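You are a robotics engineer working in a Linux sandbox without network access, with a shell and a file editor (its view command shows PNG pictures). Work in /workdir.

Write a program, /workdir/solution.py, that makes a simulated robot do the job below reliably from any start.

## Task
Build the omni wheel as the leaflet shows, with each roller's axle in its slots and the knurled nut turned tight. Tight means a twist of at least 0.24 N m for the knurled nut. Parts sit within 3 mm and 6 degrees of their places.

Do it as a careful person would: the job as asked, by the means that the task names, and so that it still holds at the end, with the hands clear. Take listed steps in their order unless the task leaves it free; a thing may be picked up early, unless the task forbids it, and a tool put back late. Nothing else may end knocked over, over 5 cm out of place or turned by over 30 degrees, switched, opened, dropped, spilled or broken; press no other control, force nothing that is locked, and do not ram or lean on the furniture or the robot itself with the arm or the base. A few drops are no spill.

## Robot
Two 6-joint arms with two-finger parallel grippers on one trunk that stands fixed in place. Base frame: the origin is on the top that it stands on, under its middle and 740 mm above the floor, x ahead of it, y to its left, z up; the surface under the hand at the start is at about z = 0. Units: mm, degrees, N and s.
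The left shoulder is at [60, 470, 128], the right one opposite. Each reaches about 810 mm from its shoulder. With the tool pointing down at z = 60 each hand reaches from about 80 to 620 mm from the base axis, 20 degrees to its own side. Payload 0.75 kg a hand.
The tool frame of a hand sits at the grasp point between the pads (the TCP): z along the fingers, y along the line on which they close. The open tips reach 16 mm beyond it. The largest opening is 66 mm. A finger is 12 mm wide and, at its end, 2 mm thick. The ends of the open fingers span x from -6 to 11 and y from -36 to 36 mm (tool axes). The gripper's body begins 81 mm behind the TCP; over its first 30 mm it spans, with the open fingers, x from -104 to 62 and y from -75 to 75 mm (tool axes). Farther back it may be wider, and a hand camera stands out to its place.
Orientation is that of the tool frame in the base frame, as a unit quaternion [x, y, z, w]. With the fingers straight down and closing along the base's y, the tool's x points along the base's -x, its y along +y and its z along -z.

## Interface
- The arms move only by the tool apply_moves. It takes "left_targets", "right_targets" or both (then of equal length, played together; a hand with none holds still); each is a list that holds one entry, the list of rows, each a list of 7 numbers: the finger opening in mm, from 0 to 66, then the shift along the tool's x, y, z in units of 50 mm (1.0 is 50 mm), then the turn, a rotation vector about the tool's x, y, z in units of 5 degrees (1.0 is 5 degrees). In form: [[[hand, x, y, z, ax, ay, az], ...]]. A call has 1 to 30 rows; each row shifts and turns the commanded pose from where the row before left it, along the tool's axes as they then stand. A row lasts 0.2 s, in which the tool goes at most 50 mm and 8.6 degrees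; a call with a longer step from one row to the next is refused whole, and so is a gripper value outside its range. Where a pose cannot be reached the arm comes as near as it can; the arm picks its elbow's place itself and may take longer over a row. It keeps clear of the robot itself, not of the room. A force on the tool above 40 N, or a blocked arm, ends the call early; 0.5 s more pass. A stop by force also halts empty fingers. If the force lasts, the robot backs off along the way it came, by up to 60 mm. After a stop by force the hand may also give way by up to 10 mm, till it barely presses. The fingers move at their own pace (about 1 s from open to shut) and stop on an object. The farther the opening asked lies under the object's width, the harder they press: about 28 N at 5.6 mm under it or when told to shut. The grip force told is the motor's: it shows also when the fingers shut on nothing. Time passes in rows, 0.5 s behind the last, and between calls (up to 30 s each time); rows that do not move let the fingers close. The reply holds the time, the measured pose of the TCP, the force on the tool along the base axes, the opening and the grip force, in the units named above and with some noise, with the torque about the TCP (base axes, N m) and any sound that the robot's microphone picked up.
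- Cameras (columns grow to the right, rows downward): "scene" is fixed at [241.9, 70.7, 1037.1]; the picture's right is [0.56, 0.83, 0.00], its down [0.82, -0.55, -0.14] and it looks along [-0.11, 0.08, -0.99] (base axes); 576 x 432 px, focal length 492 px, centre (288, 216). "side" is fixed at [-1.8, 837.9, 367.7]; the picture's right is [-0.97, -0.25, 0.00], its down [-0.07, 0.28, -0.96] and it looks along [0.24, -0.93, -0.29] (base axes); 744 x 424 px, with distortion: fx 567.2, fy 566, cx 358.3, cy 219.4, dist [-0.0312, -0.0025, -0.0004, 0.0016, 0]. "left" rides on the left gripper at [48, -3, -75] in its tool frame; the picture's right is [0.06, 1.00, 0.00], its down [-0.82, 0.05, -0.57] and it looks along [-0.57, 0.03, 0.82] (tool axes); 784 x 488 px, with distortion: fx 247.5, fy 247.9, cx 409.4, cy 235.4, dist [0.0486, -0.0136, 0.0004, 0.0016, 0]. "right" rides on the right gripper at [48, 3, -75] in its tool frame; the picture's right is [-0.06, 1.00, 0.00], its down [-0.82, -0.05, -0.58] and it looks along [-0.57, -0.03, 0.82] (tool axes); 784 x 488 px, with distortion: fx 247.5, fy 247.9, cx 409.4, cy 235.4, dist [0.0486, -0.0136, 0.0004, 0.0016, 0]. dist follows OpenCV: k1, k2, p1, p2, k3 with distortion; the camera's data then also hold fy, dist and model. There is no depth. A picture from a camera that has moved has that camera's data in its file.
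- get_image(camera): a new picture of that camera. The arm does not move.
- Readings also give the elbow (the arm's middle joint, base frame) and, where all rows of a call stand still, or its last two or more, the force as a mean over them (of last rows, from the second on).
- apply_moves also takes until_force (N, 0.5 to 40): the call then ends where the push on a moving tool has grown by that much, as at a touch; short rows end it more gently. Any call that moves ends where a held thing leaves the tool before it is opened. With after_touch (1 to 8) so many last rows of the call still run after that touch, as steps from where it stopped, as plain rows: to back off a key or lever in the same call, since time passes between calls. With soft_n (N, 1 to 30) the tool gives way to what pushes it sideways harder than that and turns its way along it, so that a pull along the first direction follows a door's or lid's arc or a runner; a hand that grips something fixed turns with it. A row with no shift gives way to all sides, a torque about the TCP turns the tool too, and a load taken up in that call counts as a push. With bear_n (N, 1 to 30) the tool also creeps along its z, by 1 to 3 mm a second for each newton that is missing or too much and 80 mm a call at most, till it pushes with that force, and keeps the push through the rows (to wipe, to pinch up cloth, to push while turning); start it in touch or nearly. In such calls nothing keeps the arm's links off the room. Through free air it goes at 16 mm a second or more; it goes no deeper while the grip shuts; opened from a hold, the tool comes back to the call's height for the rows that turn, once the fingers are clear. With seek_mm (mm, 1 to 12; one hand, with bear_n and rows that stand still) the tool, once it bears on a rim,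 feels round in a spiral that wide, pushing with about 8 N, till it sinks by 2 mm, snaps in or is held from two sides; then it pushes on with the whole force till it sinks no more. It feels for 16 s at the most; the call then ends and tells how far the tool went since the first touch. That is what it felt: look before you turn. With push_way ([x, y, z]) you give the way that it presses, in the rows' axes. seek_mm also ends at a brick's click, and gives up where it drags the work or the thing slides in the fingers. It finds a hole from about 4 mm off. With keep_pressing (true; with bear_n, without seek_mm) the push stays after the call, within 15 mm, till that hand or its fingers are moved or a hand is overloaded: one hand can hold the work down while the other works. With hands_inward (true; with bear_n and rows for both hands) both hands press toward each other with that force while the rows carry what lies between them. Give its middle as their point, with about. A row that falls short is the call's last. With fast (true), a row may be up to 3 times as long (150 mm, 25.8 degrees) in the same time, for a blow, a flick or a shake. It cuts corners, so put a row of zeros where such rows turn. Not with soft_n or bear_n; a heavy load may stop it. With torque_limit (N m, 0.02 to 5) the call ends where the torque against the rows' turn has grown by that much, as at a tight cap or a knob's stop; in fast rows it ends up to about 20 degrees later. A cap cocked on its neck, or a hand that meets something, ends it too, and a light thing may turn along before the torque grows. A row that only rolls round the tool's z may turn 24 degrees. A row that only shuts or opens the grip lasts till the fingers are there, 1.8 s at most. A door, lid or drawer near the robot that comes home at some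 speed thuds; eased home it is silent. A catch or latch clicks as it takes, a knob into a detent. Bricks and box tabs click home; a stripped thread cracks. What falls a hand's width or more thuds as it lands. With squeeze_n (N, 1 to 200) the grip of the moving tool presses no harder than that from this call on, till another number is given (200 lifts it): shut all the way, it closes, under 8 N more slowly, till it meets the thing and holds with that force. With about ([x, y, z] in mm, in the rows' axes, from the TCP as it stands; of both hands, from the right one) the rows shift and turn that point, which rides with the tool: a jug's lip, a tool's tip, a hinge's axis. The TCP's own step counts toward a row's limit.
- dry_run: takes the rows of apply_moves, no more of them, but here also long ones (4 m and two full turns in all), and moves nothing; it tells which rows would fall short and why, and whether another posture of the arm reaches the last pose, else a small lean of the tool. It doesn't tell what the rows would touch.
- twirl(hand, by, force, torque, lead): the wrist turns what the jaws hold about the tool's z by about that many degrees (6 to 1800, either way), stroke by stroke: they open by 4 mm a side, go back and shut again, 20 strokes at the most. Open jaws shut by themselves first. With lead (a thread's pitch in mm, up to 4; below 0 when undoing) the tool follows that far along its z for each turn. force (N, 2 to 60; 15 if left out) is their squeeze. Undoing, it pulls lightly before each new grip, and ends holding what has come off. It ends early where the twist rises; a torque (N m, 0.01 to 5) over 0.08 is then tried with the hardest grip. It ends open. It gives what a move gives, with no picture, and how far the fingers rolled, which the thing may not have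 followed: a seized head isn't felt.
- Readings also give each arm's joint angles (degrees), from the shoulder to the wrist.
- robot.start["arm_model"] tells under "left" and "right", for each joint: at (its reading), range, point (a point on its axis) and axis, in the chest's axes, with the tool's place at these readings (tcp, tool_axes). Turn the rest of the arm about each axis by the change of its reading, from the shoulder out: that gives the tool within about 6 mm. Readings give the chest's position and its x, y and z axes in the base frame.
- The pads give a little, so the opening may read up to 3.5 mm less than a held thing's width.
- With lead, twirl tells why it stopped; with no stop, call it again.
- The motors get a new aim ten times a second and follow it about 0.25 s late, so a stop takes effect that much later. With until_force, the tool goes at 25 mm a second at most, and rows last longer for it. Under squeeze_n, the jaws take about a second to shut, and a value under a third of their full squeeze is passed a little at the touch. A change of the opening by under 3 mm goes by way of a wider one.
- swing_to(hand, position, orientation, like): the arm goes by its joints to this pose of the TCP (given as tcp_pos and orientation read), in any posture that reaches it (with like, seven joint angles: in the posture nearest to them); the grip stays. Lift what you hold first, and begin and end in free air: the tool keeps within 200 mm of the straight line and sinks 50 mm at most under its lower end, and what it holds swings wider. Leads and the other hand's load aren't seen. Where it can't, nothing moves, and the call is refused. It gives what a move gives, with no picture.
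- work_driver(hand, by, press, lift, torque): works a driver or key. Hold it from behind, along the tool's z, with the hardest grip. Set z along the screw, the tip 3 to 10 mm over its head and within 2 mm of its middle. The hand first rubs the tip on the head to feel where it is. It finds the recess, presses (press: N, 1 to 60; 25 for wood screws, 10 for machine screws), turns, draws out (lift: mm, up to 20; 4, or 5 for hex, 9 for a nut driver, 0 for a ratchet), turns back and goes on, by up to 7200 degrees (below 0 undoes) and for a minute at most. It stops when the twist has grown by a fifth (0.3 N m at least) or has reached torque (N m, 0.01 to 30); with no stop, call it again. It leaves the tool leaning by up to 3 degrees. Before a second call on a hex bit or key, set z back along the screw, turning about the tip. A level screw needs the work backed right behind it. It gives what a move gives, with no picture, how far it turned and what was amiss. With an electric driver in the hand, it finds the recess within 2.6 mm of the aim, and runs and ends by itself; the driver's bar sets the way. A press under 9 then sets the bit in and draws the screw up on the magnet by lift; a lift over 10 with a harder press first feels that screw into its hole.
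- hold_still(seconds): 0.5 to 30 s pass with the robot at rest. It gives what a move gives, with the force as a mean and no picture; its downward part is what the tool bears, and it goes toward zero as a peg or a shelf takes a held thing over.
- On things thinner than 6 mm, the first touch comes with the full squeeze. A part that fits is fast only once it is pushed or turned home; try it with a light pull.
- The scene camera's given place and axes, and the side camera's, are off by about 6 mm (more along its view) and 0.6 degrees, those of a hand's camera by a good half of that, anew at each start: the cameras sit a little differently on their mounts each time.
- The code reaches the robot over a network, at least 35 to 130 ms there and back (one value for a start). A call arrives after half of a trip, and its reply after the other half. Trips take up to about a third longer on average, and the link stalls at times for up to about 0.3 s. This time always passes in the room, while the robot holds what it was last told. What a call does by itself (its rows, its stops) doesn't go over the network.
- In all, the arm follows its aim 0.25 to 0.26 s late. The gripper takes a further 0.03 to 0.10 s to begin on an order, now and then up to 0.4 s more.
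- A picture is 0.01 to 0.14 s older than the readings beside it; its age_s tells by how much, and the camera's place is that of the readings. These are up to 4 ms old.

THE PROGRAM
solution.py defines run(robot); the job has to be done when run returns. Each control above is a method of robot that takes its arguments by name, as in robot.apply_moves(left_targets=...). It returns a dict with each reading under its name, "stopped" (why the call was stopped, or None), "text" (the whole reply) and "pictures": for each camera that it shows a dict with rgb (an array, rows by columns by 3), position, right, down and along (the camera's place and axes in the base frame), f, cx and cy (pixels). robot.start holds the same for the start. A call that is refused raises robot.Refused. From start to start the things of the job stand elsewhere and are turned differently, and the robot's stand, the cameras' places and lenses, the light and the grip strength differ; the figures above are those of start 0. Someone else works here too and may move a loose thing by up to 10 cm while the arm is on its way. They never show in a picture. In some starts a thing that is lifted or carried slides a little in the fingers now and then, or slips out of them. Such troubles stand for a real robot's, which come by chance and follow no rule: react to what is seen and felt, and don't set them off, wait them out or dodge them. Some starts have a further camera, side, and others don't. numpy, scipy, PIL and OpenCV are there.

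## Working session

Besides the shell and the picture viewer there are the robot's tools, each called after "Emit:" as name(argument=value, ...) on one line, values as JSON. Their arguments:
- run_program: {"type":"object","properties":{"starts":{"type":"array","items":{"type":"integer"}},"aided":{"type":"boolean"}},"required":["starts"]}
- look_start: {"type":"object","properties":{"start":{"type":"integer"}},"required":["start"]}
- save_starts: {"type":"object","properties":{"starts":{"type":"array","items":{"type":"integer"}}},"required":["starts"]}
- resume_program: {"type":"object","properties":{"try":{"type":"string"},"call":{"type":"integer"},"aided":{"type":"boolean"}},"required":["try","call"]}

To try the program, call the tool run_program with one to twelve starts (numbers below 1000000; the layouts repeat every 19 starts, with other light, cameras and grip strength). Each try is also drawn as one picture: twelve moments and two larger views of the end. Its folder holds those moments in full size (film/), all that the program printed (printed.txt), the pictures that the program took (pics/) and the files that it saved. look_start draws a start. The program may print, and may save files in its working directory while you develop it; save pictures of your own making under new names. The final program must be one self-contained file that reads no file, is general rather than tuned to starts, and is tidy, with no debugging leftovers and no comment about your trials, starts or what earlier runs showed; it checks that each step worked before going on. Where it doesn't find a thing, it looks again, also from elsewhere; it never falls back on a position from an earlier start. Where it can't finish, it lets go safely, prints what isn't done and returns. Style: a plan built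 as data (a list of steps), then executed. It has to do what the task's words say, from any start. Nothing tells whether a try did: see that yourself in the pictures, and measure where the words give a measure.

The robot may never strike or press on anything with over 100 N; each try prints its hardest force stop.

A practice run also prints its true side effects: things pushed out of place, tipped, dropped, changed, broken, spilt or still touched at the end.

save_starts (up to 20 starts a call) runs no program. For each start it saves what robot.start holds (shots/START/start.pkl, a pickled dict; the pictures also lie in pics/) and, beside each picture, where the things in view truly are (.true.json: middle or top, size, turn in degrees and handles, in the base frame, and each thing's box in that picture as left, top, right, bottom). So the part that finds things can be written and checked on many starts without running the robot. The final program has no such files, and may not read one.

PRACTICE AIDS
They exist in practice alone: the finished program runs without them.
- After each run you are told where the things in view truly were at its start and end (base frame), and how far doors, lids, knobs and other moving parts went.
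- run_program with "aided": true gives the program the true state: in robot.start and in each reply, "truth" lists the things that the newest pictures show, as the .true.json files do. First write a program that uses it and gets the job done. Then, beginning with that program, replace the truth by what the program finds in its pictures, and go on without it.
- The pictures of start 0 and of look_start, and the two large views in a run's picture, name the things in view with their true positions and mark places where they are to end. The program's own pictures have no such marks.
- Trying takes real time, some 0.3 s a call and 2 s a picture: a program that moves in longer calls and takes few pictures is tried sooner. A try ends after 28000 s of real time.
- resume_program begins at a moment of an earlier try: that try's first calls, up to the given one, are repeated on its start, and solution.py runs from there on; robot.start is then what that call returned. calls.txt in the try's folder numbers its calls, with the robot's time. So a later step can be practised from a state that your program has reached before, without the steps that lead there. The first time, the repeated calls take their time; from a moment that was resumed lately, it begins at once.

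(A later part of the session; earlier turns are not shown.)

```bash
cd /workdir; cat src/a_geometry.py src/b_vision.py
```

```text
"""Builds the omni wheel of the leaflet: lower hub, six rollers, upper hub, knurled nut.

The arms' readings are some millimetres and degrees off, so every part is placed by sight:
shape models are fitted to the hand cameras' pictures, which gives each part's pose relative
to the fingers.  Lengths are in mm, angles in degrees, poses are 4 x 4 matrices.
"""
import itertools
import math
from collections import Counter, namedtuple
from contextlib import contextmanager, suppress

import cv2
import numpy as np
from scipy.optimize import least_squares
from scipy.spatial.transform import Rotation

# ---------------------------------------------------------------------------- poses

UP = np.array([0.0, 0.0, 1.0])
DOWN = np.diag([-1.0, 1.0, -1.0])


def rx(deg):
    c, s = math.cos(math.radians(deg)), math.sin(math.radians(deg))
    return np.array([[1, 0, 0], [0, c, -s], [0, s, c]])


def ry(deg):
    c, s = math.cos(math.radians(deg)), math.sin(math.radians(deg))
    return np.array([[c, 0, s], [0, 1, 0], [-s, 0, c]])


def rz(deg):
    c, s = math.cos(math.radians(deg)), math.sin(math.radians(deg))
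    return np.array([[c, -s, 0], [s, c, 0], [0, 0, 1]])


def pose(turn=None, place=(0, 0, 0)):
    T = np.eye(4)
    if turn is not None:
        T[:3, :3] = turn
    T[:3, 3] = place
    return T


def shift(x=0.0, y=0.0, z=0.0):
    return pose(None, (x, y, z))


def inv(T):
    return pose(T[:3, :3].T, -T[:3, :3].T @ T[:3, 3])


def carry(T, points):
    return np.asarray(points) @ T[:3, :3].T + T[:3, 3]


def from_six(v):
    """Pose from a shift and a rotation vector."""
    return pose(Rotation.from_rotvec(v[3:6], degrees=True).as_matrix(), v[:3])


def to_six(T):
    return np.r_[T[:3, 3], Rotation.from_matrix(T[:3, :3]).as_rotvec(degrees=True)]


def norm(v):
    return float(np.linalg.norm(v))


def wrap(deg, period=360.0):
    return (deg + period / 2) % period - period / 2


def heading(T):
    return math.degrees(math.atan2(T[1, 0], T[0, 0]))


def tilt(T):
    return math.degrees(math.acos(min(1.0, abs(T[2, 2]))))


def flat(T, z=0.0):
    """The pose laid level at height z."""
    return pose(rz(heading(T)), (T[0, 3], T[1, 3], z))


def at_height(eye, point, z):
    """Where the line of sight to a point passes this height."""
    return eye + (point - eye) * (z - eye[2]) / (point[2] - eye[2])


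def apart(A, B):
    """Distance between two poses as seen from above."""
    return norm(A[:2, 3] - B[:2, 3])


def turn_between(A, B):
    return norm(to_six(inv(A) @ B)[3:])


def ramp(values, low, high):
    return np.clip((values - low) / (high - low), 0, 1).astype(np.float32)


# ---------------------------------------------------------------------------- kinematics

SIGN = {"left": -1.0, "right": 1.0}
UPPER_ARM, ELBOW_CRANK = math.hypot(60, 300), math.degrees(math.atan2(60, 300))
FOREARM, HAND, FOOT = 300.0, 199.8, 112.0
JOINT_LOW = np.array([-165.0, -33.0, 40.0, -70.0, 14.0, -160.0])
JOINT_HIGH = np.array([165.0, 66.0, 171.0, 70.0, 120.0, 160.0])


def shoulder(side):
    return np.array([60.0, -470.0 * SIGN[side], 128.0])


def forward(side, q):
    """Tool pose for six joint angles."""
    s = SIGN[side]
    swing = rz(s * q[0])
    elbow = shoulder(side) + swing @ ry(q[1] + ELBOW_CRANK)[:, 2] * UPPER_ARM
    fore = swing @ ry(q[1] + q[2])
    turn = fore @ rz(s * q[3]) @ ry(q[4]) @ rz(s * q[5])
    return pose(turn, elbow + fore[:, 2] * FOREARM + turn[:, 2] * HAND)


def inverse(side, T):
    """Joint angles (elbow up) for a tool pose; beyond reach the arm comes out stretched."""
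    s = SIGN[side]
    w = T[:3, 3] - T[:3, 2] * HAND - shoulder(side)
    swing = math.degrees(math.atan2(w[1], w[0]))
    c = float(np.clip((w @ w - UPPER_ARM ** 2 - FOREARM ** 2) / (2 * UPPER_ARM * FOREARM), -1, 1))
    bend = math.acos(c)
    lean = math.atan2(math.hypot(w[0], w[1]), w[2]) - math.atan2(FOREARM * math.sin(bend), UPPER_ARM + FOREARM * c)
    lift, elbow = math.degrees(lean) - ELBOW_CRANK, math.degrees(bend) + ELBOW_CRANK
    M = (rz(swing) @ ry(lift + elbow)).T @ T[:3, :3]
    wrist = np.degrees([s * math.atan2(M[1, 2], M[0, 2]), math.acos(np.clip(M[2, 2], -1, 1)),
                        s * math.atan2(M[2, 1], -M[2, 0])])
    return np.r_[s * swing, lift, elbow, wrist]


def elbow_room(q):
    """How far the upper arm, which leans back when the hand is drawn in, stays within the robot's footprint."""
    swing, lift = np.radians(q[:2])
    return FOOT - (20 - 300 * math.sin(lift)) * math.sin(swing) - 48 * abs(math.cos(swing))


def leeway(side, T):
    """How far a pose lies within the joints' working range and the elbow's room."""
    q = inverse(side, T)
    return min((q - JOINT_LOW).min(), (JOINT_HIGH - q).min(), elbow_room(q))


def reaches(side, T, spare=0.0):
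    return leeway(side, T) > spare


def to_polar(side, T):
    """A pose as swing and radius about the shoulder, height, two leans and the hand's roll."""
    x, y = T[:2, 3] - shoulder(side)[:2]
    swing = math.degrees(math.atan2(y, x))
    turn = Rotation.from_matrix((rz(swing) @ DOWN).T @ T[:3, :3]).as_euler("XYZ", degrees=True)
    return np.r_[swing, math.hypot(x, y), T[2, 3], turn]


def from_polar(side, polar):
    swing, radius, z, a, b, roll = polar
    place = shoulder(side) * [1, 1, 0] + rz(swing) @ [radius, 0, z]
    return pose(rz(swing) @ DOWN @ rx(a) @ ry(b) @ rz(roll), place)


# ---------------------------------------------------------------------------- pictures

def sample(image, uv):
    uv = np.asarray(uv, np.float32)
    return cv2.remap(image, uv[..., 0], uv[..., 1], cv2.INTER_LINEAR, borderMode=cv2.BORDER_REPLICATE)


def disc(size):
    return cv2.getStructuringElement(cv2.MORPH_ELLIPSE, (size, size))


class Picture:
    """A picture with its lens, its camera's pose and a map for each colour of the job."""

    def __init__(self, data, camera=None):
        self.image = data["rgb"].astype(np.float32)
        self.size = np.array(self.image.shape[1::-1])
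        self.focal = np.array([data["f"], data.get("fy", data["f"])])
        self.centre = np.array([data["cx"], data["cy"]])
        self.lens = np.array(data.get("dist", np.zeros(5)), float)
        if camera is None:
            axes = np.array([data["right"], data["down"], data["along"]]).T
            camera = pose(Rotation.from_matrix(axes).as_matrix(), data["position"])
        self.camera = camera
        self.hidden = np.zeros(self.image.shape[:2], np.uint8)
        smooth = cv2.GaussianBlur(self.image, (0, 0), 0.7)
        pixels = smooth[::4, ::4].reshape(-1, 3)
        level = pixels.mean(1)
        grey = (level > 0.55 * np.percentile(level, 90)) & (np.ptp(pixels, axis=1) < 0.65 * level)
        balanced = smooth / np.median(pixels[grey] if grey.any() else pixels + 1, 0)
        red, green, blue = np.log(balanced + 0.05).transpose(2, 0, 1)
        light = balanced.max(2).astype(np.float32)
        colour = ramp(np.abs(blue - red), 0.2, 0.5)
        warm, yellow = ramp(red - blue, 0.25, 0.75), ramp((green - blue) / np.maximum(red - blue, 0.1), 0.62, 0.7)
        dark = ramp(light, 0.68, 0.48)
        self.maps = {"blue": ramp(blue - red, 0.08, 0.38), "orange": warm * (1 - yellow), "yellow": warm * yellow,
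                     "black": dark * (1 - colour), "light": light,
                     "cream": ramp((red + green) / 2 - blue, 0.03, 0.09) * (1 - warm) * (1 - dark)}
        self.blackness = (-2.0 * np.log(light + 0.05) - colour).astype(np.float32)

    def pixel(self, points):
        """Pixels of points given in the camera's frame."""
        depth = np.maximum(points[..., 2], 1.0)
        x, y = points[..., 0] / depth, points[..., 1] / depth
        r2 = x * x + y * y
        k1, k2, p1, p2, k3 = self.lens
        r = np.minimum(r2, 4.0)
        gain = 1 + r * (k1 + r * (k2 + r * k3))
        return np.stack([x * gain + 2 * p1 * x * y + p2 * (r2 + 2 * x * x),
                         y * gain + 2 * p2 * x * y + p1 * (r2 + 2 * y * y)], -1) * self.focal + self.centre

    def project(self, points):
        """Pixels of points in the room, and whether each lies in the picture."""
        local = carry(inv(self.camera), points)
        uv = self.pixel(local)
        return uv, (uv >= 0).all(-1) & (uv <= self.size - 1).all(-1) & (local[..., 2] > 5)

    def at(self, points, *names):
        """Whether a grid of points in the room is in free view, and these maps' values there."""
        uv, seen = self.project(points)
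        seen &= sample(self.hidden, uv) == 0
        return [seen] + [sample(self.maps[name], uv) * seen for name in names]

    def hide(self, shape, T, margin=1):
        """Leaves out of all fits what the shape covers at the pose T."""
        self.hidden |= cv2.dilate(shape.mask(self, inv(self.camera) @ T), np.ones((2 * margin + 1,) * 2, np.uint8))


# ---------------------------------------------------------------------------- shapes

class Loft:
    """A solid spanned by rings of equally many corners, each running counter-clockwise."""

    def __init__(self, rings):
        self.corners = V = np.asarray(rings, float)
        W = np.roll(V, -1, 1)
        self.normals = np.cross(W[1:] - V[:-1], V[1:] - W[:-1])
        self.middles = (V[1:] + V[:-1] + W[1:] + W[:-1]) / 4
        self.caps = [-np.cross(V[0], W[0]).sum(0), np.cross(V[-1], W[-1]).sum(0)]

    def moved(self, T):
        return Loft(carry(T, self.corners))

    def facing(self, eye):
        return np.einsum("ijk,ijk->ij", self.normals, eye - self.middles) > 0

    def rim(self, eye):
        """Both ends of the edges that part faces turned to the eye from faces turned away."""
        V, front = self.corners, self.facing(eye)
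        count = V.shape[1]
        caps = [np.full(count, normal @ (eye - V[i, 0]) > 0) for normal, i in zip(self.caps, (0, -1))]
        bands = np.vstack([caps[0], front, caps[1]])
        i, j = np.nonzero(bands[1:] != bands[:-1])
        k, m = np.nonzero(front != np.roll(front, 1, 1))
        a, b = np.vstack([V[i, j], V[k + 1, m]]), np.vstack([V[i, (j + 1) % count], V[k, m]])
        keep = np.r_[bands[1:][i, j], front[k, m]][:, None]
        return np.where(keep, a, b), np.where(keep, b, a)

    def paint(self, picture, T, mask):
        local = carry(T, self.corners)
        if local[..., 2].min() < 3:
            return
        uv = np.round(np.clip(picture.pixel(local), -3000, 3000) * 16).astype(np.int32)
        nxt = np.roll(uv, -1, 1)
        for quad in np.stack([uv[:-1], nxt[:-1], nxt[1:], uv[1:]], 2)[self.facing(inv(T)[:3, 3])]:
            cv2.fillConvexPoly(mask, quad, 1, cv2.LINE_8, 4)
        for cap in (uv[0], uv[-1]):
            cv2.fillPoly(mask, [cap], 1, cv2.LINE_8, 4)


def ring(xy, z):
    return np.c_[xy, np.full(len(xy), z)]


def prism(xy, low, high):
    return Loft([ring(xy, low), ring(xy, high)])


def circle(radius, count=36, start=0.0):
    angles = np.radians(start + np.arange(count) * 360.0 / count)
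    return radius * np.c_[np.cos(angles), np.sin(angles)]


def oblong(x, y):
    return np.array([[-x, -y], [x, -y], [x, y], [-x, y]], float)


def star(half_gap):
    """Outline of a hub from one side of the gap that opens along +x."""
    half = np.array(half_gap, float)
    start = math.asin(half[-1, 1] / HUB_RADIUS)
    angles = np.linspace(start, math.pi / 3 - start, 6)
    sector = np.vstack([half[::-1] * [1, -1], half, HUB_RADIUS * np.c_[np.cos(angles), np.sin(angles)]])
    return np.vstack([sector @ rz(60 * k)[:2, :2].T for k in range(6)])


class Shape:
    """The solids whose outline is fitted, further ones that only hide it, and its colour."""

    def __init__(self, colour, solids, others=()):
        self.colour, self.solids, self.others = colour, list(solids), list(others)
        self.middle = self.solids[0].corners.mean((0, 1))

    def lowest(self, T):
        return carry(T, self.solids[0].corners)[..., 2].min()

    def mask(self, picture, T):
        """Pixels covered by the shape at the pose T in the camera's frame."""
        mask = np.zeros(picture.size[::-1], np.uint8)
        for solid in self.solids + self.others:
            solid.paint(picture, T, mask)
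        return mask


HUB_RADIUS, BOSS_RADIUS, NUT_RADIUS, NUT_HEIGHT, ROLLER_RADIUS, SLOT_RADIUS = 61.0, 22.0, 17.0, 15.0, 11.5, 52.0
# Heights in the built wheel: the axles, the undersides of the upper hub and of the nut, the bolt's end.
AXLE_HEIGHT, UPPER_SEAT, NUT_SEAT, BOLT_TOP = 12.0, 16.0, 36.0, 46.0
GAP = [(25.0, 8.52), (38.5, 15.83)]
SLOT = [(49.6, 15.83), (49.6, 22.7), (54.4, 22.7), (54.4, 15.83)]
ALONG_X = pose(np.array([[0.0, 0, 1], [1, 0, 0], [0, 1, 0]]))

LOWER_HUB = Shape("blue", [prism(star(GAP), 0, 10), prism(star(GAP + SLOT), 10, 14.6)],
                  [prism(circle(14, 6, 30), 14, 23), prism(circle(6.3, 16), 23, BOLT_TOP)])
UPPER_HUB = Shape("orange", [prism(star(GAP), 0, 8.0), prism(circle(BOSS_RADIUS, 48), 8.0, 18.8)])
NUT = Shape("yellow", [Loft([ring(circle(NUT_RADIUS - bevel, 48), z)
                             for bevel, z in ((1, 0), (0, 1), (0, NUT_HEIGHT - 1), (1, NUT_HEIGHT))])])
ROLLER = Shape("black", [Loft([ring(circle(ROLLER_RADIUS - 1.8 * t * t, 40), 15 * t)
                               for t in np.linspace(-1, 1, 7)]).moved(ALONG_X)],
               [prism(circle(2.4, 12), -22, 22).moved(ALONG_X)])
PLATE, PLATE_TOP = oblong(64, 66), 5.0
HOLDER = Shape("cream", [prism(PLATE, 0, PLATE_TOP)], [prism(oblong(52, 54), PLATE_TOP, 21)])
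SHEET = pose(np.array([[0.0, 0, -1], [-1, 0, 0], [0, 1, 0]]) @ rx(-28))
LEAFLET = Shape("cream", [prism(oblong(27, 26) + [u, v], -2, 0).moved(SHEET)
                          for u in np.linspace(-187, 187, 8) for v in np.linspace(22, 276, 6)])
TIP = 16.0


def slot(k):
    """Where the k-th roller belongs, in the lower hub's frame."""
    return pose(rz(60 * k)) @ pose(rz(90), (SLOT_RADIUS, 0, AXLE_HEIGHT))


def with_rollers(shape, slots, z=0.0):
    """The shape, whose underside lies z above the lower hub's, as hidden by the rollers in these slots."""
    body = Loft([ring(circle(radius, 12), x) for x, radius in ((-16, 10.6), (0, 12.5), (16, 10.6))])
    seats = [shift(z=-z) @ slot(k) @ ALONG_X for k in slots]
    return Shape(shape.colour, shape.solids, shape.others + [body.moved(T) for T in seats])


WHEEL = with_rollers(UPPER_HUB, range(6), UPPER_SEAT)


def fingers(opening):
    """The fingers in the tool's frame; only their ends have a true outline."""
    tip = TIP, [(-1.93, 0), (8, 0), (8, 1.67), (-1.93, 1.67)]
    middle = -20, [(-14.7, 3.46), (12, 3.46), (15.22, 17.24), (-6.7, 17.24)]
    root = -52, [(-28, 4), (17, 4), (22, 34), (-28, 34)]
    carriage = [(-36, 14), (21.5, 14), (21.5, 44), (-36, 44)]

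    def lofts(*sections):
        return [Loft([ring((np.array(xy) + [0, opening / 2])[::side] * [1, side], z) for z, xy in sections])
                for side in (1, -1)]

    return Shape("black", lofts(middle, tip), lofts(root, middle) + lofts((-68, carriage), (-36, carriage)))


# ---------------------------------------------------------------------------- fitting shapes to pictures

def outline(picture, T, shape, spacing=2.5):
    """Points of the shape's visible outline, with their pixels and outward directions."""
    a, b = (np.vstack(part) for part in zip(*(solid.rim(inv(T)[:3, 3]) for solid in shape.solids)))
    length = np.linalg.norm(picture.pixel(carry(T, a)) - picture.pixel(carry(T, b)), axis=1)
    ends = np.cumsum(np.minimum(length, 150.0))
    marks = np.arange(spacing / 2, ends[-1], spacing)
    edge = np.searchsorted(ends, marks)
    points = b[edge] + (a - b)[edge] * ((ends[edge] - marks) / np.minimum(length[edge], 150.0))[:, None]
    uv = picture.pixel(carry(T, points))
    along = picture.pixel(carry(T, points + 0.01 * (b - a)[edge])) - uv
    out = along[:, ::-1] * [-1, 1] / (np.linalg.norm(along, axis=1, keepdims=True) + 1e-12)

    def covered(mask, distance):
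        at = np.clip(np.round(uv + distance * out).astype(int), 0, picture.size - 1)
        return mask[at[:, 1], at[:, 0]] > 0

    own = shape.mask(picture, T)
    keep = (uv > 4).all(1) & (uv < picture.size - 5).all(1) & ~covered(own, 1.8) & ~covered(own, 3.5)
    keep &= ~(covered(picture.hidden, -2.5) | covered(picture.hidden, 0) | covered(picture.hidden, 2.5))
    return points[keep], uv[keep], out[keep]


def find_edges(picture, colour, uv, out, reach):
    """How far along each direction the colour ends, and whether it was seen to end."""
    steps = np.arange(-reach - 3, reach + 3.01, 0.5)
    grid = uv[:, None] + steps[None, :, None] * out[:, None]
    across = (out[:, ::-1] * [-1, 1])[:, None]
    rgb = sum(sample(picture.image, grid + k * across) for k in (-1, 0, 1)) / 3
    slope = np.pad(np.linalg.norm(rgb[:, 2:] - rgb[:, :-2], axis=2), ((0, 0), (1, 1)))
    inside = sample(picture.maps[colour], grid)
    level = sample(picture.blackness, grid) if colour == "black" else inside
    drop = np.pad(np.minimum(level[:, :-8] - level[:, 8:], 1) * (inside[:, :-8] > 0.45), ((0, 0), (4, 4)))
    peak = (slope >= np.roll(slope, 1, 1)) & (slope > np.roll(slope, -1, 1)) & (drop > 0.4)
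    score = peak * drop * np.sqrt(np.minimum(slope, 25)) * np.exp(-0.5 * (steps / (0.8 * reach)) ** 2)
    rows, best = np.arange(len(uv)), score.argmax(1).clip(1, len(steps) - 2)
    before, top, after = (slope[rows, best + k] for k in (-1, 0, 1))
    return steps[best] + 0.25 * (before - after) / np.minimum(before - 2 * top + after, -1e-6), score[rows, best] > 0


class Fit:
    """A shape's pose in the room, how many outline points agree and what share they are."""

    def __init__(self, T, count=0, share=0.0):
        self.pose, self.count, self.share = T, count, share

    def good(self, count, share):
        return self.count >= count and self.share >= share


def fit_shape(picture, shape, guess, doubt, reaches=(10, 7, 4, 3, 2), prior=None):
    """Moves the shape from the guess till its outline lies on the picture's edges.

    doubt: how far the shape may lie from the prior (else the guess), along and about its own axes.
    """
    T = inv(picture.camera) @ guess
    anchor = inv(inv(picture.camera) @ (guess if prior is None else prior))
    stiffness = 1 / np.asarray(doubt, float) ** 2
    for reach in reaches:
        points, uv, out = outline(picture, T, shape)
        total = len(points)
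        if total < 8:
            return Fit(guess)
        offset, seen = find_edges(picture, shape.colour, uv, out, reach)
        if seen.sum() < 8:
            return Fit(guess)
        points, edges, out = points[seen], (uv + out * offset[:, None])[seen], out[seen]
        noise = max(reach / 5, 0.4)
        for _ in range(4):
            uv = picture.pixel(carry(T, points))
            miss = ((edges - uv) * out).sum(1)
            J = np.stack([((picture.pixel(carry(T @ probe, points)) - uv) * out).sum(1) for probe in PROBES], 1) * 100
            weight = 1 / (noise * (1 + (miss / (1.5 * noise)) ** 2)) ** 2
            H = J.T @ (J * weight[:, None]) + np.diag(stiffness)
            T = T @ from_six(np.linalg.solve(H, J.T @ (weight * miss) - stiffness * to_six(anchor @ T)))
    count = int((np.abs(miss) < 0.9).sum())
    return Fit(picture.camera @ T, count, count / total)


PROBES = [from_six(0.01 * axis) for axis in np.eye(6)]


def fit_near(picture, shape, guess, doubt, slack):
    """Fits an outline that lies within slack of the guess; from afar, height and tilt are taken as guessed."""
    distance = norm(picture.camera[:3, 3] - guess[:3, 3])
    if distance > 450:
        doubt = np.array(doubt) * [1, 1, 0, 0, 0, 1] + 0.01
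    reach = float(np.clip(slack * picture.focal[0] / distance, 3, 14))
    return fit_shape(picture, shape, guess, doubt, np.round(np.geomspace(reach, 2, 2 + int(reach ** 0.5))))


def best_guess(picture, shape, guess, others):
    """Of the poses `others`, all near the guess, the one whose outline best parts the colour from the rest."""
    points, _, out = outline(picture, inv(picture.camera) @ guess, shape, 4.0)
    if not len(points):
        return guess
    uv = picture.project(np.stack([carry(T, points) for T in others]))[0]
    colour = picture.maps[shape.colour]
    return others[int((sample(colour, uv - 2.5 * out) - sample(colour, uv + 2.5 * out)).sum(1).argmax())]
```

```bash
cd /workdir; cat src/c_search.py src/d_room.py
```

```text
# ---------------------------------------------------------------------------- finding things

CELL = 2.0
TABLE_MIDDLE, TABLE_REACH = (260.0, 0.0), 460.0
# The leaflet's figures: place on the sheet, half width, half height, colour.
FIGURES = [(-136, 198, 54, 46, "blue"), (138, 207, 42, 36, "orange"), (-136, 42, 58, 30, "orange"),
           (0, 73, 60, 50, "orange"), (138, 66, 52, 52, "orange")]
NUT_TILTS = [(0, 0)] + [(turn, 50) for turn in range(0, 360, 60)] + [(turn, 90) for turn in range(0, 180, 45)]


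def floor_grid(middle, reach, z, cell=CELL):
    span = np.arange(-int(reach / cell), int(reach / cell) + 1) * cell
    x, y = np.meshgrid(middle[0] + span, middle[1] + span)
    return np.stack([x, y, np.full_like(x, z)], -1)


def filled(corners, half, cell=CELL):
    """A polygon as a square mask with its origin in the middle."""
    mask = np.zeros((2 * half + 1,) * 2, np.uint8)
    return cv2.fillPoly(mask, [np.round((corners / cell + half) * 16).astype(np.int32)], 1, cv2.LINE_8, 4)


def match_outline(picture, colour, corners, z, yaws, middle, reach):
    """Level pose and score (1 at best) of the outline that fits the colour best within reach of middle."""
    half = int(np.linalg.norm(corners, axis=1).max() / CELL) + 5
    floor = floor_grid(middle, reach + half * CELL, z)
    seen, top, black = picture.at(floor, colour, "black")
    rest = (1 - top) * (1 - 0.7 * black) * seen
    best = (None, -np.inf)
    for yaw in yaws:
        turned = (corners @ rz(yaw)[:2, :2].T).astype(np.float32)
        inner = filled(turned, half)
        outer = cv2.dilate(filled(cv2.convexHull(turned), half), disc(9)) > cv2.dilate(inner, disc(3))
        score = (cv2.matchTemplate(top - 0.5 * rest, inner.astype(np.float32), cv2.TM_CCORR)
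                 - cv2.matchTemplate(top, outer.astype(np.float32), cv2.TM_CCORR)) / inner.sum()
        _, value, _, (i, j) = cv2.minMaxLoc(score)
        if value > best[1]:
            best = (pose(rz(yaw), floor[j + half, i + half] * [1, 1, 0]), value)
    return best


def find_hub(picture, shape, middle, reach, z=0.0):
    """Fit of a hub whose underside lies about z above the table."""
    top = z + shape.solids[0].corners[-1, 0, 2]
    guess, score = match_outline(picture, shape.colour, star(GAP), top, range(0, 60, 4), middle, reach)
    if score < 0.2:
        return None
    fit = fit_near(picture, shape, shift(z=z) @ guess, (15, 15, 15, 6, 6, 6), 9)
    return fit if fit.good(30, 0.5) or fit.good(140, 0.4) else None


def find_holder(picture, middle, reach):
    """Fit of the roller holder, with its x along the rails."""
    guess, score = match_outline(picture, "cream", oblong(65, 65), PLATE_TOP, range(0, 90, 5), middle, reach)
    if score < 0.3:
        return None
    seen, light = picture.at(carry(guess, floor_grid((0, 0), 48, 12, 1.0)), "light")
    across, along = (np.abs(np.diff(cv2.medianBlur(light, 3), axis=axis))[~np.diff(seen, axis=axis)].sum()
                     for axis in (0, 1))
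    fit = fit_near(picture, HOLDER, guess @ pose(rz(0 if across > along else 90)), (6, 6, 3, 0.5, 0.5, 4), 7)
    return fit if fit.good(30, 0.45) else None


def lumps(mask, floor, least):
    """Middles of the mask's lumps that are at least so wide, widest first."""
    depth = cv2.GaussianBlur(cv2.distanceTransform(mask.astype(np.uint8), cv2.DIST_L2, 5), (0, 0), 1.5) * CELL
    places = []
    while depth.max() > least / 2:
        j, i = np.unravel_index(depth.argmax(), depth.shape)
        places.append(floor[j, i])
        cv2.circle(depth, (int(i), int(j)), int(15 / CELL), 0, -1)
    return places


def wide_patches(mask, width):
    """The parts of a mask that span more than this width."""
    _, labels, stats, _ = cv2.connectedComponentsWithStats(mask.astype(np.uint8))
    return (stats[:, 2:4].max(1) * CELL > width)[labels] & mask


def fit_roller(picture, place):
    """Fit of a roller near a place: level, or else propped up at one end, as it may come to lie after a fall."""
    best = max((fit_near(picture, ROLLER, pose(rz(yaw), place), (8, 8, 4, 0.01, 4, 25), 5)
                for yaw in range(0, 180, 45)), key=lambda fit: fit.count)
    eye, least = picture.camera[:3, 3], max(best.share + 0.12, 0.76)
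    if least >= 0.87 or norm(place - eye) >= 300:
        return best
    for yaw, pitch in itertools.product(range(0, 360, 45), (25, 55)):
        guess = pose(rz(yaw) @ ry(pitch), at_height(eye, place, 20))
        fit = fit_near(picture, ROLLER, guess, (8, 8, 6, 0.01, 20, 25), 5)
        if fit.good(max(best.count, 35), least):
            turn = rz(heading(fit.pose)) @ ry(-math.degrees(math.asin(fit.pose[2, 0])))
            best, least = Fit(pose(turn, fit.pose[:3, 3]), fit.count, fit.share), fit.share
    return best


def find_rollers(picture, middle, reach):
    """Fits of the rollers within reach of middle, best first."""
    floor = floor_grid(middle, reach + 30, 13.0)
    seen, light, black = picture.at(floor, "light", "black")
    light[~seen] = np.median(light[seen]) if seen.any() else 1.0
    dark = (light < 0.6 * cv2.morphologyEx(light, cv2.MORPH_CLOSE, disc(27))) & (black > 0.3)
    dark = cv2.morphologyEx(dark.astype(np.uint8), cv2.MORPH_OPEN, disc(7)) > 0
    fits = [fit_roller(picture, place) for place in lumps(dark & ~wide_patches(dark, 150), floor, 12)]
    kept = []
    for fit in sorted(fits, key=lambda fit: -fit.share):
        if fit.good(6, 0.5) and all(apart(fit.pose, other.pose) > 15 for other in kept):
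            kept.append(fit)
    return kept


def light_round(picture, T):
    """What share of the ground round a roller at the pose T is seen to be light."""
    grid = floor_grid((0, 0), 30, 0)
    x, y = np.abs(grid[..., :2]).transpose(2, 0, 1)
    return (picture.at(carry(T, grid), "light")[1] > 0.65)[((x > 22) | (y > 18)) & (y <= 26)].mean()


def nut_at(middle, turn, lean):
    return pose(rz(turn) @ rx(lean), middle) @ shift(z=-NUT_HEIGHT / 2)


def find_nut(picture, middle, reach):
    """Fit of the nut: level on the table, or else higher up and tilted, as it may come to lie after a fall."""
    floor = floor_grid(middle, reach + 60, NUT_HEIGHT / 2)
    yellow = picture.at(floor, "yellow")[1] > 0.4
    yellow = cv2.morphologyEx((yellow & ~wide_patches(yellow, 95)).astype(np.uint8), cv2.MORPH_CLOSE, disc(9))
    places, eye = lumps(yellow, floor, 13)[:4], picture.camera[:3, 3]
    best = max((fit_near(picture, NUT, nut_at(place, 0, 0), (10, 10, 8, 2, 2, 0.01), 6) for place in places),
               key=lambda fit: fit.share * fit.good(8, 0), default=Fit(None))
    least = max(best.share + 0.1, 0.6)
    for place, z, (turn, lean) in itertools.product(places if least < 0.95 else (), (15, 34, 52), NUT_TILTS):
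        fit = fit_near(picture, NUT, nut_at(at_height(eye, place, z), turn, lean), (10, 10, 10, 25, 25, 0.01), 7)
        if fit.good(10, least):
            x, y, _ = fit.pose[:3, 2] * np.sign(fit.pose[2, 2])
            turn = math.degrees(math.atan2(x, -y))
            best = Fit(nut_at(carry(fit.pose, UP * NUT_HEIGHT / 2), turn, tilt(fit.pose)), fit.count, fit.share)
            least = fit.share
    return best if best.good(8, 0.45) else None


def find_bin(picture):
    """Points along the edge of the table's area that the yellow bin may stand on."""
    reach = TABLE_REACH + 200
    floor = floor_grid(TABLE_MIDDLE, reach, 0.0)
    foot = picture.at(floor, "yellow")[1] > 0.4
    foot = cv2.morphologyEx(wide_patches(foot, 75).astype(np.uint8), cv2.MORPH_CLOSE, disc(25))
    seen, yellow, black = picture.at(floor_grid(TABLE_MIDDLE, reach, 60.0), "yellow", "black")
    area = cv2.morphologyEx(foot & (~seen | (yellow + black > 0.4)), cv2.MORPH_OPEN, disc(7))
    edges = cv2.findContours(area, cv2.RETR_EXTERNAL, cv2.CHAIN_APPROX_NONE)[0]
    return [floor[j, i, :2] for edge in edges for i, j in edge[::9, 0]]


def find_leaflet(picture):
    """Pose of the middle of the leaflet's foot, from the colours of its figures."""
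    marks = []
    for u, v, wide, high, colour in FIGURES:
        marks += [(u + x * wide, v + y * high, colour) for radius in (0.35, 0.85) for x, y in circle(radius, 9)]
        marks += [(u + x * (wide + 10), v + y * (high + 10), "paper") for x, y in circle(1, 12)]
    points = carry(SHEET, [(u, v, 0) for u, v, _ in marks])
    inked = {name: cv2.GaussianBlur(picture.maps[name], (0, 0), 2.0) for name in ("blue", "orange")}
    inked["paper"] = -(inked["blue"] + inked["orange"])
    names = np.array([name for _, _, name in marks])

    def best_around(x, y, yaw, spans, steps):
        best = (-np.inf,)
        places = floor_grid((x, y), spans[0], 0.0, steps[0]).reshape(-1, 1, 3)
        for turn in yaw + np.arange(-spans[1], spans[1] + 0.1, steps[1]):
            uv, seen = picture.project(places + points @ rz(turn).T)
            score = sum((sample(ink, uv[:, names == name]) * seen[:, names == name]).sum(1)
                        for name, ink in inked.items())
            best = max(best, (score.max(), *places[score.argmax(), 0, :2], turn))
        return best

    score, x, y, yaw = best_around(*best_around(450, 0, 0, (250, 24), (10, 6))[1:], (12, 6), (2, 1.5))
    return pose(rz(yaw), (x, y, 0)) if score > 22 else None


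# ---------------------------------------------------------------------------- keeping clear

def balls(points, radius):
    """Obstacles are heaps of balls: rows of x, y, z and radius."""
    return np.c_[np.reshape(points, (-1, 3)), np.full(np.size(points) // 3, radius)]


def rod(start, end, radius):
    return balls(np.linspace(start, end, math.ceil(1.5 * norm(np.subtract(end, start)) / radius) + 1), radius)


def drum(middle, radius, top, ball):
    xy = circle(radius - ball, math.ceil(6 * radius / ball)) + middle
    return balls([ring(xy, z) for z in np.arange(top - ball, -ball, -1.3 * ball)], ball)


def slab(corners, top, ball):
    cell = ball / 2
    half = int(np.abs(corners).max() / cell) + 3
    inside = cv2.erode(filled(corners, half, cell), disc(5))[::2, ::2] > 0
    return balls(floor_grid((0, 0), (half + 0.5) * cell, top - ball, cell)[::2, ::2][inside], ball)


def placed(heap, T):
    return np.c_[carry(T, heap[:, :3]), heap[:, 3]]


def arm_base(side):
    x, y, _ = shoulder(side)
    return np.vstack([drum((x, y), 108, 11, 6), drum((x, y), 76, 86, 14), drum((x, y), 54, 184, 16),
                      placed(slab(oblong(66, 60), 56, 16), shift(x - 132, y))])


ROBOT_BALLS = np.vstack([drum((0, 0), 56, 54, 10), drum((0, 0), 51, 70, 10), drum((0, 0), 39, 108, 12),
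                         rod((0, 0, 105), (-96, 0, 400), 24), arm_base("left"), arm_base("right")])
# Walls may stand right beside the robot's feet.
WALL_BALLS = balls([(0, side * (shoulder("left")[1] + FOOT + 1e5), 0) for side in (1, -1)], 1e5)
LEAFLET_BALLS = placed(balls([(u, v, -8) for u in np.linspace(-204, 204, 18)
                              for v in np.linspace(5, 292, 13)], 20), SHEET)
HOLDER_BALLS = np.vstack([slab(PLATE, PLATE_TOP, 4)] + [
    heap for y in (-51, -12.5, 12.5, 51)
    for heap in (rod((-49, y, 14), (49, y, 14), 3.2), balls([(x, y, 18) for x in (-49, -38, -5.5, 5.5, 38, 49)], 3.6))])

# A finger by sections along the tool's z (lowest x, highest x, thickness), and the boxes of the hand's body.
FINGER = {-68: (-36, 26, 44), -36: (-36, 22, 44), -20: (-15, 15.2, 17.3), TIP: (-2, 8, 1.7)}
HAND_BOXES = [((-34, 27), (0, 80), (-100, -66)), ((20, 63), (0, 16), (-88, -62)),
              ((-112, -25), (0, 26), (-138, -86)), ((-37, 37), (0, 37), (-245, -100))]
FAR, DRAWN_IN = 30.0, 290.0


def clearance(T, opening, obstacles, load=None):
    """Least gap, up to FAR, between obstacles and the hand at the pose T, with the kind of part that it holds."""
    x, y, z = carry(inv(T), obstacles[:, :3]).T
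    near = (z - obstacles[:, 3] < 45 + FAR) & (np.hypot(x, y) - obstacles[:, 3] < 115 + FAR)
    x, y, z, radius = x[near], np.abs(y[near]), z[near], obstacles[near, 3]

    def beyond(values, span):
        return np.maximum(np.maximum(span[0] - values, values - span[1]), 0) ** 2

    low, high, thick = (np.interp(z, list(FINGER), column) for column in zip(*FINGER.values()))
    boxes = HAND_BOXES + [((low, high), (opening / 2, opening / 2 + thick), (min(FINGER), TIP))]
    squares = [beyond(x, box[0]) + beyond(y, box[1]) + beyond(z, box[2]) for box in boxes]
    if load:
        squares.append(beyond(np.hypot(x, y), (0, load.bulk[0])) + beyond(z, (0, load.bulk[1])))
    return float(np.min(np.sqrt(np.min(squares, 0)) - radius, initial=FAR))


def lowest_tip(T, opening):
    return carry(T, [(x, y * (opening / 2 + 1.7), TIP) for x in (-2, 8) for y in (-1, 1)])[:, 2].min()


def drawn_in(swing):
    """The least radius at which the elbow stays within the robot's footprint."""
    return min(210 + 2 * abs(swing), DRAWN_IN)


def leg(side, start, end):
    """Poses, one to a row, between two polar poses; it starts and ends gently."""
    change = np.abs(end - start)
    way = math.hypot(math.radians(change[0]) * max(start[1], end[1]), norm(change[1:3]))
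    turn = math.hypot(abs(end[0] - start[0] - end[5] + start[5]), norm(change[3:5]))
    count = math.ceil(max(way / 42, turn / 7.8, change[0] / 8))
    steps = np.r_[0.4, np.ones(count), 0.6, 0.25]
    return [from_polar(side, start + (end - start) * part) for part in np.cumsum(steps) / steps.sum()]


def route(side, start, goal, gap):
    """Legs from start to goal that keep clear: directly, or else higher up and nearer the shoulder."""
    a, b = to_polar(side, start), to_polar(side, goal)
    wanted = min(14.0, gap(start) - 1.5, gap(goal) - 1.5)
    nearest, spare = max(drawn_in(a[0]), drawn_in(b[0])), min(-6.0, leeway(side, start) - 2)

    def via(polar, radius, z):
        return np.r_[polar[0], np.clip(polar[1], nearest, radius), z, 0, 0, polar[5]]

    def out(polar):
        return np.r_[polar[0], max(polar[1], nearest), polar[2:]]

    ways = [[a, b]] + [[a, c, via(a, radius, z), via(b, radius, z), d, b]
                       for c, d in ((a, b), (out(a), b), (a, out(b)), (out(a), out(b)))
                       for z in (max(a[2], b[2]), max(a[2], b[2], 210)) for radius in (440, 360, DRAWN_IN)]
    best = (-np.inf, None)
    for way in ways:
        legs = [leg(side, p, q) for p, q in zip(way, way[1:]) if np.abs(q - p).max() > 0.5]
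        least = min((gap(T) if reaches(side, T, spare) else -FAR for poses in legs for T in poses), default=FAR)
        if least >= wanted:
            return legs
        best = max(best, (least, legs), key=lambda entry: entry[0])
    if best[0] < min(wanted, 0) - 2:
        raise Setback("there is no clear way for the %s hand" % side)
    return best[1]


# ---------------------------------------------------------------------------- the parts and how they can be held

Hold = namedtuple("Hold", "cost tool opening width")
LEANS = {0: 0, 15: 4, -15: 4, 30: 5, -30: 5}
ANY_TURN = dict.fromkeys(range(0, 360, 15), 0)
PLAIN = 3.0
HOVER, STEEPEST = 68.0, 41.0


class Kind:
    """A kind of part.

    rest: height of its origin on the table; bulk: its radius and depth in the hand; floor: how low over its
    underside the fingertips may come; play: how it may move in the fingers, along and about its own axes.
    """

    def __init__(self, name, shape, heap, rest=0.0, bulk=None, floor=0.0, play=None, holds=()):
        self.name, self.shape, self.balls, self.rest, self.bulk = name, shape, heap, rest, bulk
        self.floor, self.play, self.holds = floor, play, sorted(holds, key=lambda hold: hold.cost)


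class Part:
    """A thing on the table and where it was last seen."""

    def __init__(self, kind, T):
        self.kind, self.pose = kind, T


def holds(middle, width, turns, openings, depths, places, leans=LEANS, roll=0):
    """Tool poses in a part's frame; each choice is a table of values and what they cost.

    A hold that costs less than PLAIN is one from which the part can be built in directly.
    """
    return [Hold(turns[turn] + leans[lean] + openings[opening] + depths[depth] + places[place],
                 pose(rz(turn) @ DOWN @ ry(lean) @ rz(roll), (0, 0, middle)) @ shift(*place, depth - TIP),
                 opening, width)
            for turn, lean, opening, depth, place in itertools.product(turns, leans, openings, depths, places)]


ROLLER_BALLS = np.vstack([balls([(x, 0, 0) for x in (-4, 0, 4)], 11.5), rod((-20, 0, 0), (20, 0, 0), 2.2),
                          placed(balls([ring(circle(7.2, 12), z) for z in (-12, -8, 8, 12)], 3.2), ALONG_X)])
A_ROLLER = Kind("roller", ROLLER, ROLLER_BALLS, ROLLER_RADIUS, (25, 21), 2, (3, 0.5, 3, 0.01, 5, 2),
                holds(0, 23, {0: 0, 180: 0, 15: 2, -15: 2, 165: 2, 195: 2}, {37: 0, 31: 0.6, 27: 1.6}, {8: 0, 4: 1.2},
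                      {(-3, 0): 0, (-3, 1): 0.4, (-3, -1): 0.4, (-7.5, 0): 3, (1.5, 0): 3})
                + holds(0, 44, {90: 4, 270: 4}, {56: 0, 50: 1}, {6.5: 0, 4: 1}, {(-3, 0): 0})
                + holds(0, 35.7, dict.fromkeys((57, 123, 237, 303), 4), {46: 0, 42: 1}, {6.5: 0, 4: 1}, {(-3, 0): 0}))
A_LOWER_HUB = Kind("lower hub", with_rollers(LOWER_HUB, range(6)),
                   np.vstack([slab(star(GAP), 15, 3), balls((0, 0, 10), 14), rod((0, 0, 24), (0, 0, 40), 6.5)]),
                   0.0, (64, 42), 24, (3, 3, 2, 3, 3, 6), holds(36, 12, ANY_TURN, {32: 0}, {10: 0}, {(-2.5, 0): 0}))
AN_UPPER_HUB = Kind("upper hub", UPPER_HUB, np.vstack([slab(star(GAP), 8.5, 3), slab(circle(BOSS_RADIUS), 19.5, 5)]),
                    0.0, (64, 27), 9.5, (3, 3, 2, 3, 3, 3),
                    holds(14, 44, ANY_TURN, {60: 0}, {3.5: 0, 1.5: 2}, {(-2.5, 0): 0}))
A_NUT = Kind("nut", NUT, drum((0, 0), NUT_RADIUS, NUT_HEIGHT, 6), 0.0, (18, 20), 2, (3, 3, 2, 0.3, 0.3, 0.01),
             holds(7.5, 34, ANY_TURN, {50: 0, 42: 1}, {4.5: 0, 2: 2}, {(-0.5, 0): 0})
             + holds(7.5, 34, ANY_TURN, {50: 0, 42: 1}, {4.5: 0, 2.8: 1}, {(-3, 0): 0},
                     dict.fromkeys((50, -50, 70, -70, 90, -90, 140, -140), 6))
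             + holds(7.5, NUT_HEIGHT, ANY_TURN, {32: 0, 24: 1}, {-2: 0, -7: 1}, {(-3, 0): 0}, {90: 7, -90: 7}, 90))
A_HOLDER = Kind("holder", HOLDER, HOLDER_BALLS)
NUT_TURNED_OVER = pose(rx(180), NUT_HEIGHT * UP)


def lying(kind, T, eye, holder):
    """A part's pose as seen from the eye, with its distance corrected by what it lies on."""
    z = T[2, 3]
    if kind is A_ROLLER and holder is not None and (np.abs((inv(holder) @ T)[:2, 3]) < PLATE.max(0)).all():
        turn, rest = T[:3, :3], max(z + 1.5, ROLLER_RADIUS + PLATE_TOP)
    elif z < kind.rest or z < kind.rest + 3.5 and tilt(T) < 6:
        turn, rest = rz(heading(T)), kind.rest
    else:
        return T
    return pose(turn, at_height(eye, T[:3, 3], rest))
```

```bash
cd /workdir; cat src/e_arm.py
```

```text
# ---------------------------------------------------------------------------- one arm

MOUNT = {"left": from_six([48.0, -3.1, -74.7, -28.1, -26.45, 83.6]),
         "right": from_six([48.0, 2.7, -74.0, -26.85, -28.53, 90.19])}
WIDE = 66.0
FINGERTIP = (8.0, 0.0, TIP)
# Per joint: the lead of the command at which it rests, the play of its friction, its give in degrees per N m.
LEAD_MIDDLE = np.array([0.0, -1.5, 0.0, 0.0, -0.1, 0.0])
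LEAD_PLAY = np.array([0.18, 1.15, 0.3, 0.2, 0.25, 0.2])
GIVE = np.array([0.0, 0.36, 0.22, 0.0, 1.3, 0.0])
RESTING = np.array([0.03, 0.06, 0.05, 0.07, 0.07, 0.15])


class Setback(Exception):
    """A step did not go as meant."""


class Arm:
    """One arm with its hand camera.

    Poses given to it are true ones: the errors of the joints' readings (`offsets`) and of the
    camera's mount are learnt from pictures.  Friction holds each joint until its command leads
    it by some angle, so long moves add these angles and fine ones are corrected as they go.
    """

    def __init__(self, robot, side):
        self.robot, self.side = robot, side
        self.mount, self.mount_share = MOUNT[side], 0.0
        self.offsets, self.swung = np.zeros(6), 0
        self.partner = self.load = self.held = None
        self.restart(robot.start)
        self.lost = True
        self.grip = min(self.opening, WIDE)

    def read(self, reply):
        """Takes the readings; the TCP's reading refines the coarser ones of the joints."""
        self.reply = reply
        self.told = pose(Rotation.from_quat(reply[self.side + "_orientation"]).as_matrix(),
                         reply[self.side + "_tcp_pos"])
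        q = np.delete(np.array(reply[self.side + "_joint angles"], float), 2)
        self.q = q + np.linalg.pinv(self.slopes(q)) @ (self.told[:3, 3] - forward(self.side, q)[:3, 3])
        self.opening = reply[self.side + "_opening"]
        self.push = reply[self.side + "_ft_force"][2]
        self.twist = -reply[self.side + "_ft_torque"][2] * self.told[2, 2]

    def slopes(self, q):
        """How far the TCP goes for a degree of each joint."""
        place = forward(self.side, q)[:3, 3]
        return np.stack([forward(self.side, q + 0.01 * e)[:3, 3] - place for e in np.eye(6)], 1) * 100

    def restart(self, reply):
        """After a stop the robot takes the measured pose as the commanded one."""
        self.read(reply)
        self.command, self.aim, self.lost = self.told, self.q, False

    def resume(self):
        """Commands the pose the arm is in, so that the rows start from a known one again."""
        T, q = self.told, self.q
        try:
            self.read(self.robot.swing_to(hand=self.side, position=T[:3, 3].tolist(),
                                          orientation=Rotation.from_matrix(T[:3, :3]).as_quat().tolist(),
                                          like=list(self.reply[self.side + "_joint angles"])))
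        except self.robot.Refused:
            pass
        self.command, self.aim, self.lost = T, q, False

    @property
    def pose(self):
        return forward(self.side, self.q + self.offsets)

    @property
    def roll(self):
        return to_polar(self.side, self.pose)[5]

    def in_step(self):
        """Whether the arm has followed its command."""
        return not self.lost and (np.abs(self.aim - self.q - LEAD_MIDDLE) - LEAD_PLAY).max() < 1.5

    def grips(self, width):
        return width - 5.5 < self.opening < width + 2.5

    def joints(self, T):
        return inverse(self.side, T) - self.offsets

    def leaning(self, place, lean):
        """Joint angles that put the shut fingers' end at a place, with the hand leaning in the arm's own plane."""
        def angles(x):
            return np.array([x[0], x[1], x[2], 0, 180 - lean - x[1] - x[2], 0])

        return angles(least_squares(lambda x: carry(forward(self.side, angles(x) + self.offsets), FINGERTIP) - place,
                                    (55, 10, 115)).x)

    def look(self):
        data = self.robot.get_image(camera=self.side)["pictures"][self.side]
        picture = Picture(data, self.pose @ self.mount)
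        picture.hide(fingers(self.opening), self.pose)
        return picture

    def row(self, T):
        """The row from the commanded pose to this one."""
        step = to_six(inv(self.command) @ T)
        return [float(self.grip)] + (step[:3] / 50).tolist() + (step[3:] / 5).tolist()

    def is_let_go_to(self, T):
        """Near its own body, the robot is asked whether it would take the tool to a pose."""
        if clearance(T, WIDE, ROBOT_BALLS) >= FAR:
            return True
        rows = [self.row(forward(self.side, self.joints(T)))]
        text = self.robot.dry_run(**{self.side + "_targets": [rows]})["text"]
        return "robot's body" not in text or "no clear posture" not in text

    def rows(self, aims):
        """Rows that lead the commanded pose through these joint angles."""
        rows = []
        for aim in aims:
            start = self.command
            whole = to_six(inv(start) @ forward(self.side, aim))
            parts = max(1, math.ceil(norm(whole[:3]) / 48), math.ceil(norm(whole[3:]) / 8.4))
            for k in range(1, parts + 1):
                T = start @ from_six(whole * k / parts)
                rows.append(self.row(T))
                self.command = T
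            self.aim = np.array(aim)
        return rows

    def still(self, count=1):
        return [[float(self.grip)] + [0.0] * 6 for _ in range(count)]

    def play(self, rows, **limits):
        """Sends rows and tells whether they ended at a torque limit; any other stop is a setback."""
        for i in range(0, len(rows), 30):
            self.read(self.robot.apply_moves(**{self.side + "_targets": [rows[i:i + 30]]}, **limits))
            self.lost |= "out of reach" in self.reply["text"]
            if self.reply["stopped"]:
                for arm in (self, self.partner):
                    arm.restart(self.reply)
                if limits and "torque" in self.reply["stopped"]:
                    return True
                raise Setback(self.reply["stopped"])
        return False

    def set_grip(self, opening, width=None):
        """Moves the fingers, which may start late; tells whether they got there, or onto a thing of this width."""
        self.grip = min(opening, WIDE)
        for rows in (1, 3):
            self.play(self.still(rows))
            if self.grips(width or self.grip):
                return True
        return False

    def let_go(self, wider):
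        self.set_grip(self.opening + wider)
        self.load = self.held = None

    def follow(self, path, rest=0):
        """Moves through joint angles, one to a row, leading each joint by its friction."""
        path = np.vstack([self.q, path])
        lead, aims = self.aim - self.q, []
        for i in range(1, len(path)):
            ahead = path[min(i + 2, len(path) - 1)] - path[i - 1]
            resting = np.clip(lead, LEAD_MIDDLE - LEAD_PLAY, LEAD_MIDDLE + LEAD_PLAY)
            wanted = np.where(np.abs(ahead) > RESTING, LEAD_MIDDLE + np.sign(ahead) * LEAD_PLAY, resting)
            if i == 1 and np.abs(wanted - lead).max() > 0.5:
                aims += [path[0] + lead + (wanted - lead) * part for part in (0.6, 0.9)]
            lead = wanted
            aims.append(path[i] + lead)
        self.play(self.rows(aims) + self.still(rest))

    def line(self, target, step):
        """Joint angles along the straight way to a pose."""
        start = self.pose
        whole = to_six(inv(start) @ target)
        count = max(1, math.ceil(norm(whole[:3]) / step), math.ceil(norm(whole[3:]) / min(step, 8.0)))
        return np.array([self.joints(start @ from_six(whole * k / count)) for k in range(1, count + 1)])

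    def glide(self, target, step, rest=0):
        """A straight move."""
        self.follow(self.line(target, step), rest)

    def sweep(self, q):
        """A move by the joints."""
        self.follow(np.linspace(self.q, q, max(9, math.ceil(np.abs(q - self.q).max() / 5)))[1:])

    def creep(self, path):
        """A short move through joint angles that leaves the joints' leads as they are."""
        self.play(self.rows(path + self.aim - self.q))

    def miss(self, target):
        """Where the TCP is in the target's frame."""
        return (inv(target) @ self.pose)[:3, 3]

    def steer(self, above, height, share, step):
        """Joint angles, one to a row, that lead down to the pose above(height) and by this share sideways to it.

        Sideways they go by the swing and the wrist alone, so shoulder and elbow never turn back across their friction.
        """
        target = above(height)
        way = (target - above(height + 1))[:3, 3]
        across = np.eye(3) - np.outer(way, way)
        error = (target - self.pose)[:3, 3]
        q = self.joints(shift(*way * max(error @ way, 0)) @ self.pose)
        slopes = across @ self.slopes(q + self.offsets)[:, [0, 4]]
        q[[0, 4]] += share * np.linalg.lstsq(slopes, across @ error, rcond=None)[0]
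        roll = to_six(inv(forward(self.side, q + self.offsets)) @ target)[5]
        q[5] += SIGN[self.side] * share * roll * (abs(roll) > 0.3)
        return np.linspace(self.q, q, math.ceil(norm(error) / step) + 1)[1:]

    def lower(self, above, height):
        """The coarse start of a descent, which also takes up the joints' friction."""
        path = self.steer(above, height, 1.0, 7)
        self.swung = np.sign(path[-1, 0] - self.q[0])
        self.follow(path)

    def nudge(self, above, height):
        """A fine step of a descent; returns how far the hand has stayed behind."""
        path = self.steer(above, height, 0.5, 2)
        swing = path[-1, 0] - self.q[0]
        if abs(swing) > 0.04 and np.sign(swing) != self.swung:
            self.swung = np.sign(swing)
            path[:, 0] += 1.2 * self.swung * LEAD_PLAY[0]
        self.creep(path)
        return (self.pose - above(height))[:3, 3] @ (above(height + 1) - above(height))[:3, 3]

    def descend(self, above, heights, gate=None, within=1.7):
        """Nudges down through the poses above(height) and tells whether the hand got to the last.

        It stops where something is in its way, and at the gate's height if it is not within so much of its line.
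        """
        lag = 0.0
        for height in (*heights, heights[-1], heights[-1]):
            behind = self.nudge(above, height)
            lag = max(lag + behind - 1, 0)
            if height == heights[-1] and behind < 1.2:
                break
            blocked = lag > 14 or behind > 2 and self.push > 14
            if blocked or height == gate and norm(self.miss(above(height))[:2]) > within:
                return False
        return behind < 2

    def back_off(self, slowly, then):
        """Draws the hand back along its fingers, first slowly."""
        start = self.pose
        self.glide(start @ shift(z=-slowly), 4)
        if not self.load:
            self.grip = WIDE
        self.glide(start @ shift(z=-slowly - then), 15, rest=1)

    def press(self, force):
        """Pushes down with so many newtons through the joints' give; with none, the arm just bears itself."""
        give = -force * GIVE * np.degrees(self.slopes(self.q)[2]) / 1000
        aim = self.q + LEAD_MIDDLE + give + np.clip(5 * give, -LEAD_PLAY, LEAD_PLAY)
        self.play(self.rows(np.linspace(self.aim, aim, 4)[1:]))

    def turn(self, by, step=24.0, rest=0, **limits):
        """Rolls the hand about its fingers, clockwise as seen from behind."""
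        count = max(1, math.ceil(abs(by) / step))
        self.command = self.command @ pose(rz(by))
        self.aim = self.aim + [0, 0, 0, 0, 0, SIGN[self.side] * by]
        return self.play([[float(self.grip), 0, 0, 0, 0, 0, by / count / 5]] * count + self.still(rest), **limits)

    def calibrate_mount(self):
        """Finds how the camera sits from the open fingers' ends; the picture that agrees best with them counts."""
        picture, tool, shape = self.look(), self.pose, fingers(self.opening)
        picture.hidden[:] = 0
        picture.hide(Shape("black", shape.others), tool, 12)
        others = [tool @ pose(None, self.mount[:3, :3] @ (x, y, z)) for z in np.arange(-12, 12.1, 3)
                  for x in np.arange(-9, 9.1, 1) for y in np.arange(-9, 9.1, 1)]
        guess = best_guess(picture, shape, tool, others)
        fit = fit_shape(picture, shape, guess, (4, 4, 5, 0.3, 0.3, 0.3), (6, 4, 3, 2), tool)
        if fit.good(90, self.mount_share):
            self.mount, self.mount_share = inv(fit.pose) @ picture.camera, fit.share


def calibrate_joints(arms, views):
    """Finds the joints' offsets from views (arm, readings, pose in the tool's frame) of one hub lying still.

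    Returns the hub's pose; raises a setback where the views do not agree.
    """
    arm, q, seen = views[0]
    first = flat(forward(arm.side, q + arm.offsets) @ seen)

    def split(x):
        return dict(zip(arms, x[:12].reshape(2, 6))), first @ from_six([x[12], x[13], 0, 0, 0, x[14]])

    def misses(x):
        offsets, hub = split(x)
        rows = np.array([to_six(inv(hub) @ like(forward(arm.side, q + offsets[arm]) @ seen, hub))
                         for arm, q, seen in views])
        return np.r_[(rows / (0.3, 0.3, 0.25, 0.6, 0.6, 0.15)).ravel(), x[:12] / np.tile((1, 0.7, 0.8, 3, 2, 3.5), 2)]

    solved = least_squares(misses, np.zeros(15))
    if np.abs(solved.fun).max() > 6:
        raise Setback("the views of the lower hub do not agree")
    offsets, hub = split(solved.x)
    for arm in arms:
        arm.offsets = offsets[arm]
    return hub


def like(hub, other):
    """A hub's pose, turned by whole sixths to lie nearest the other."""
    return max((hub @ pose(rz(60 * k)) for k in range(6)), key=lambda T: T[:3, 0] @ other[:3, 0])
```

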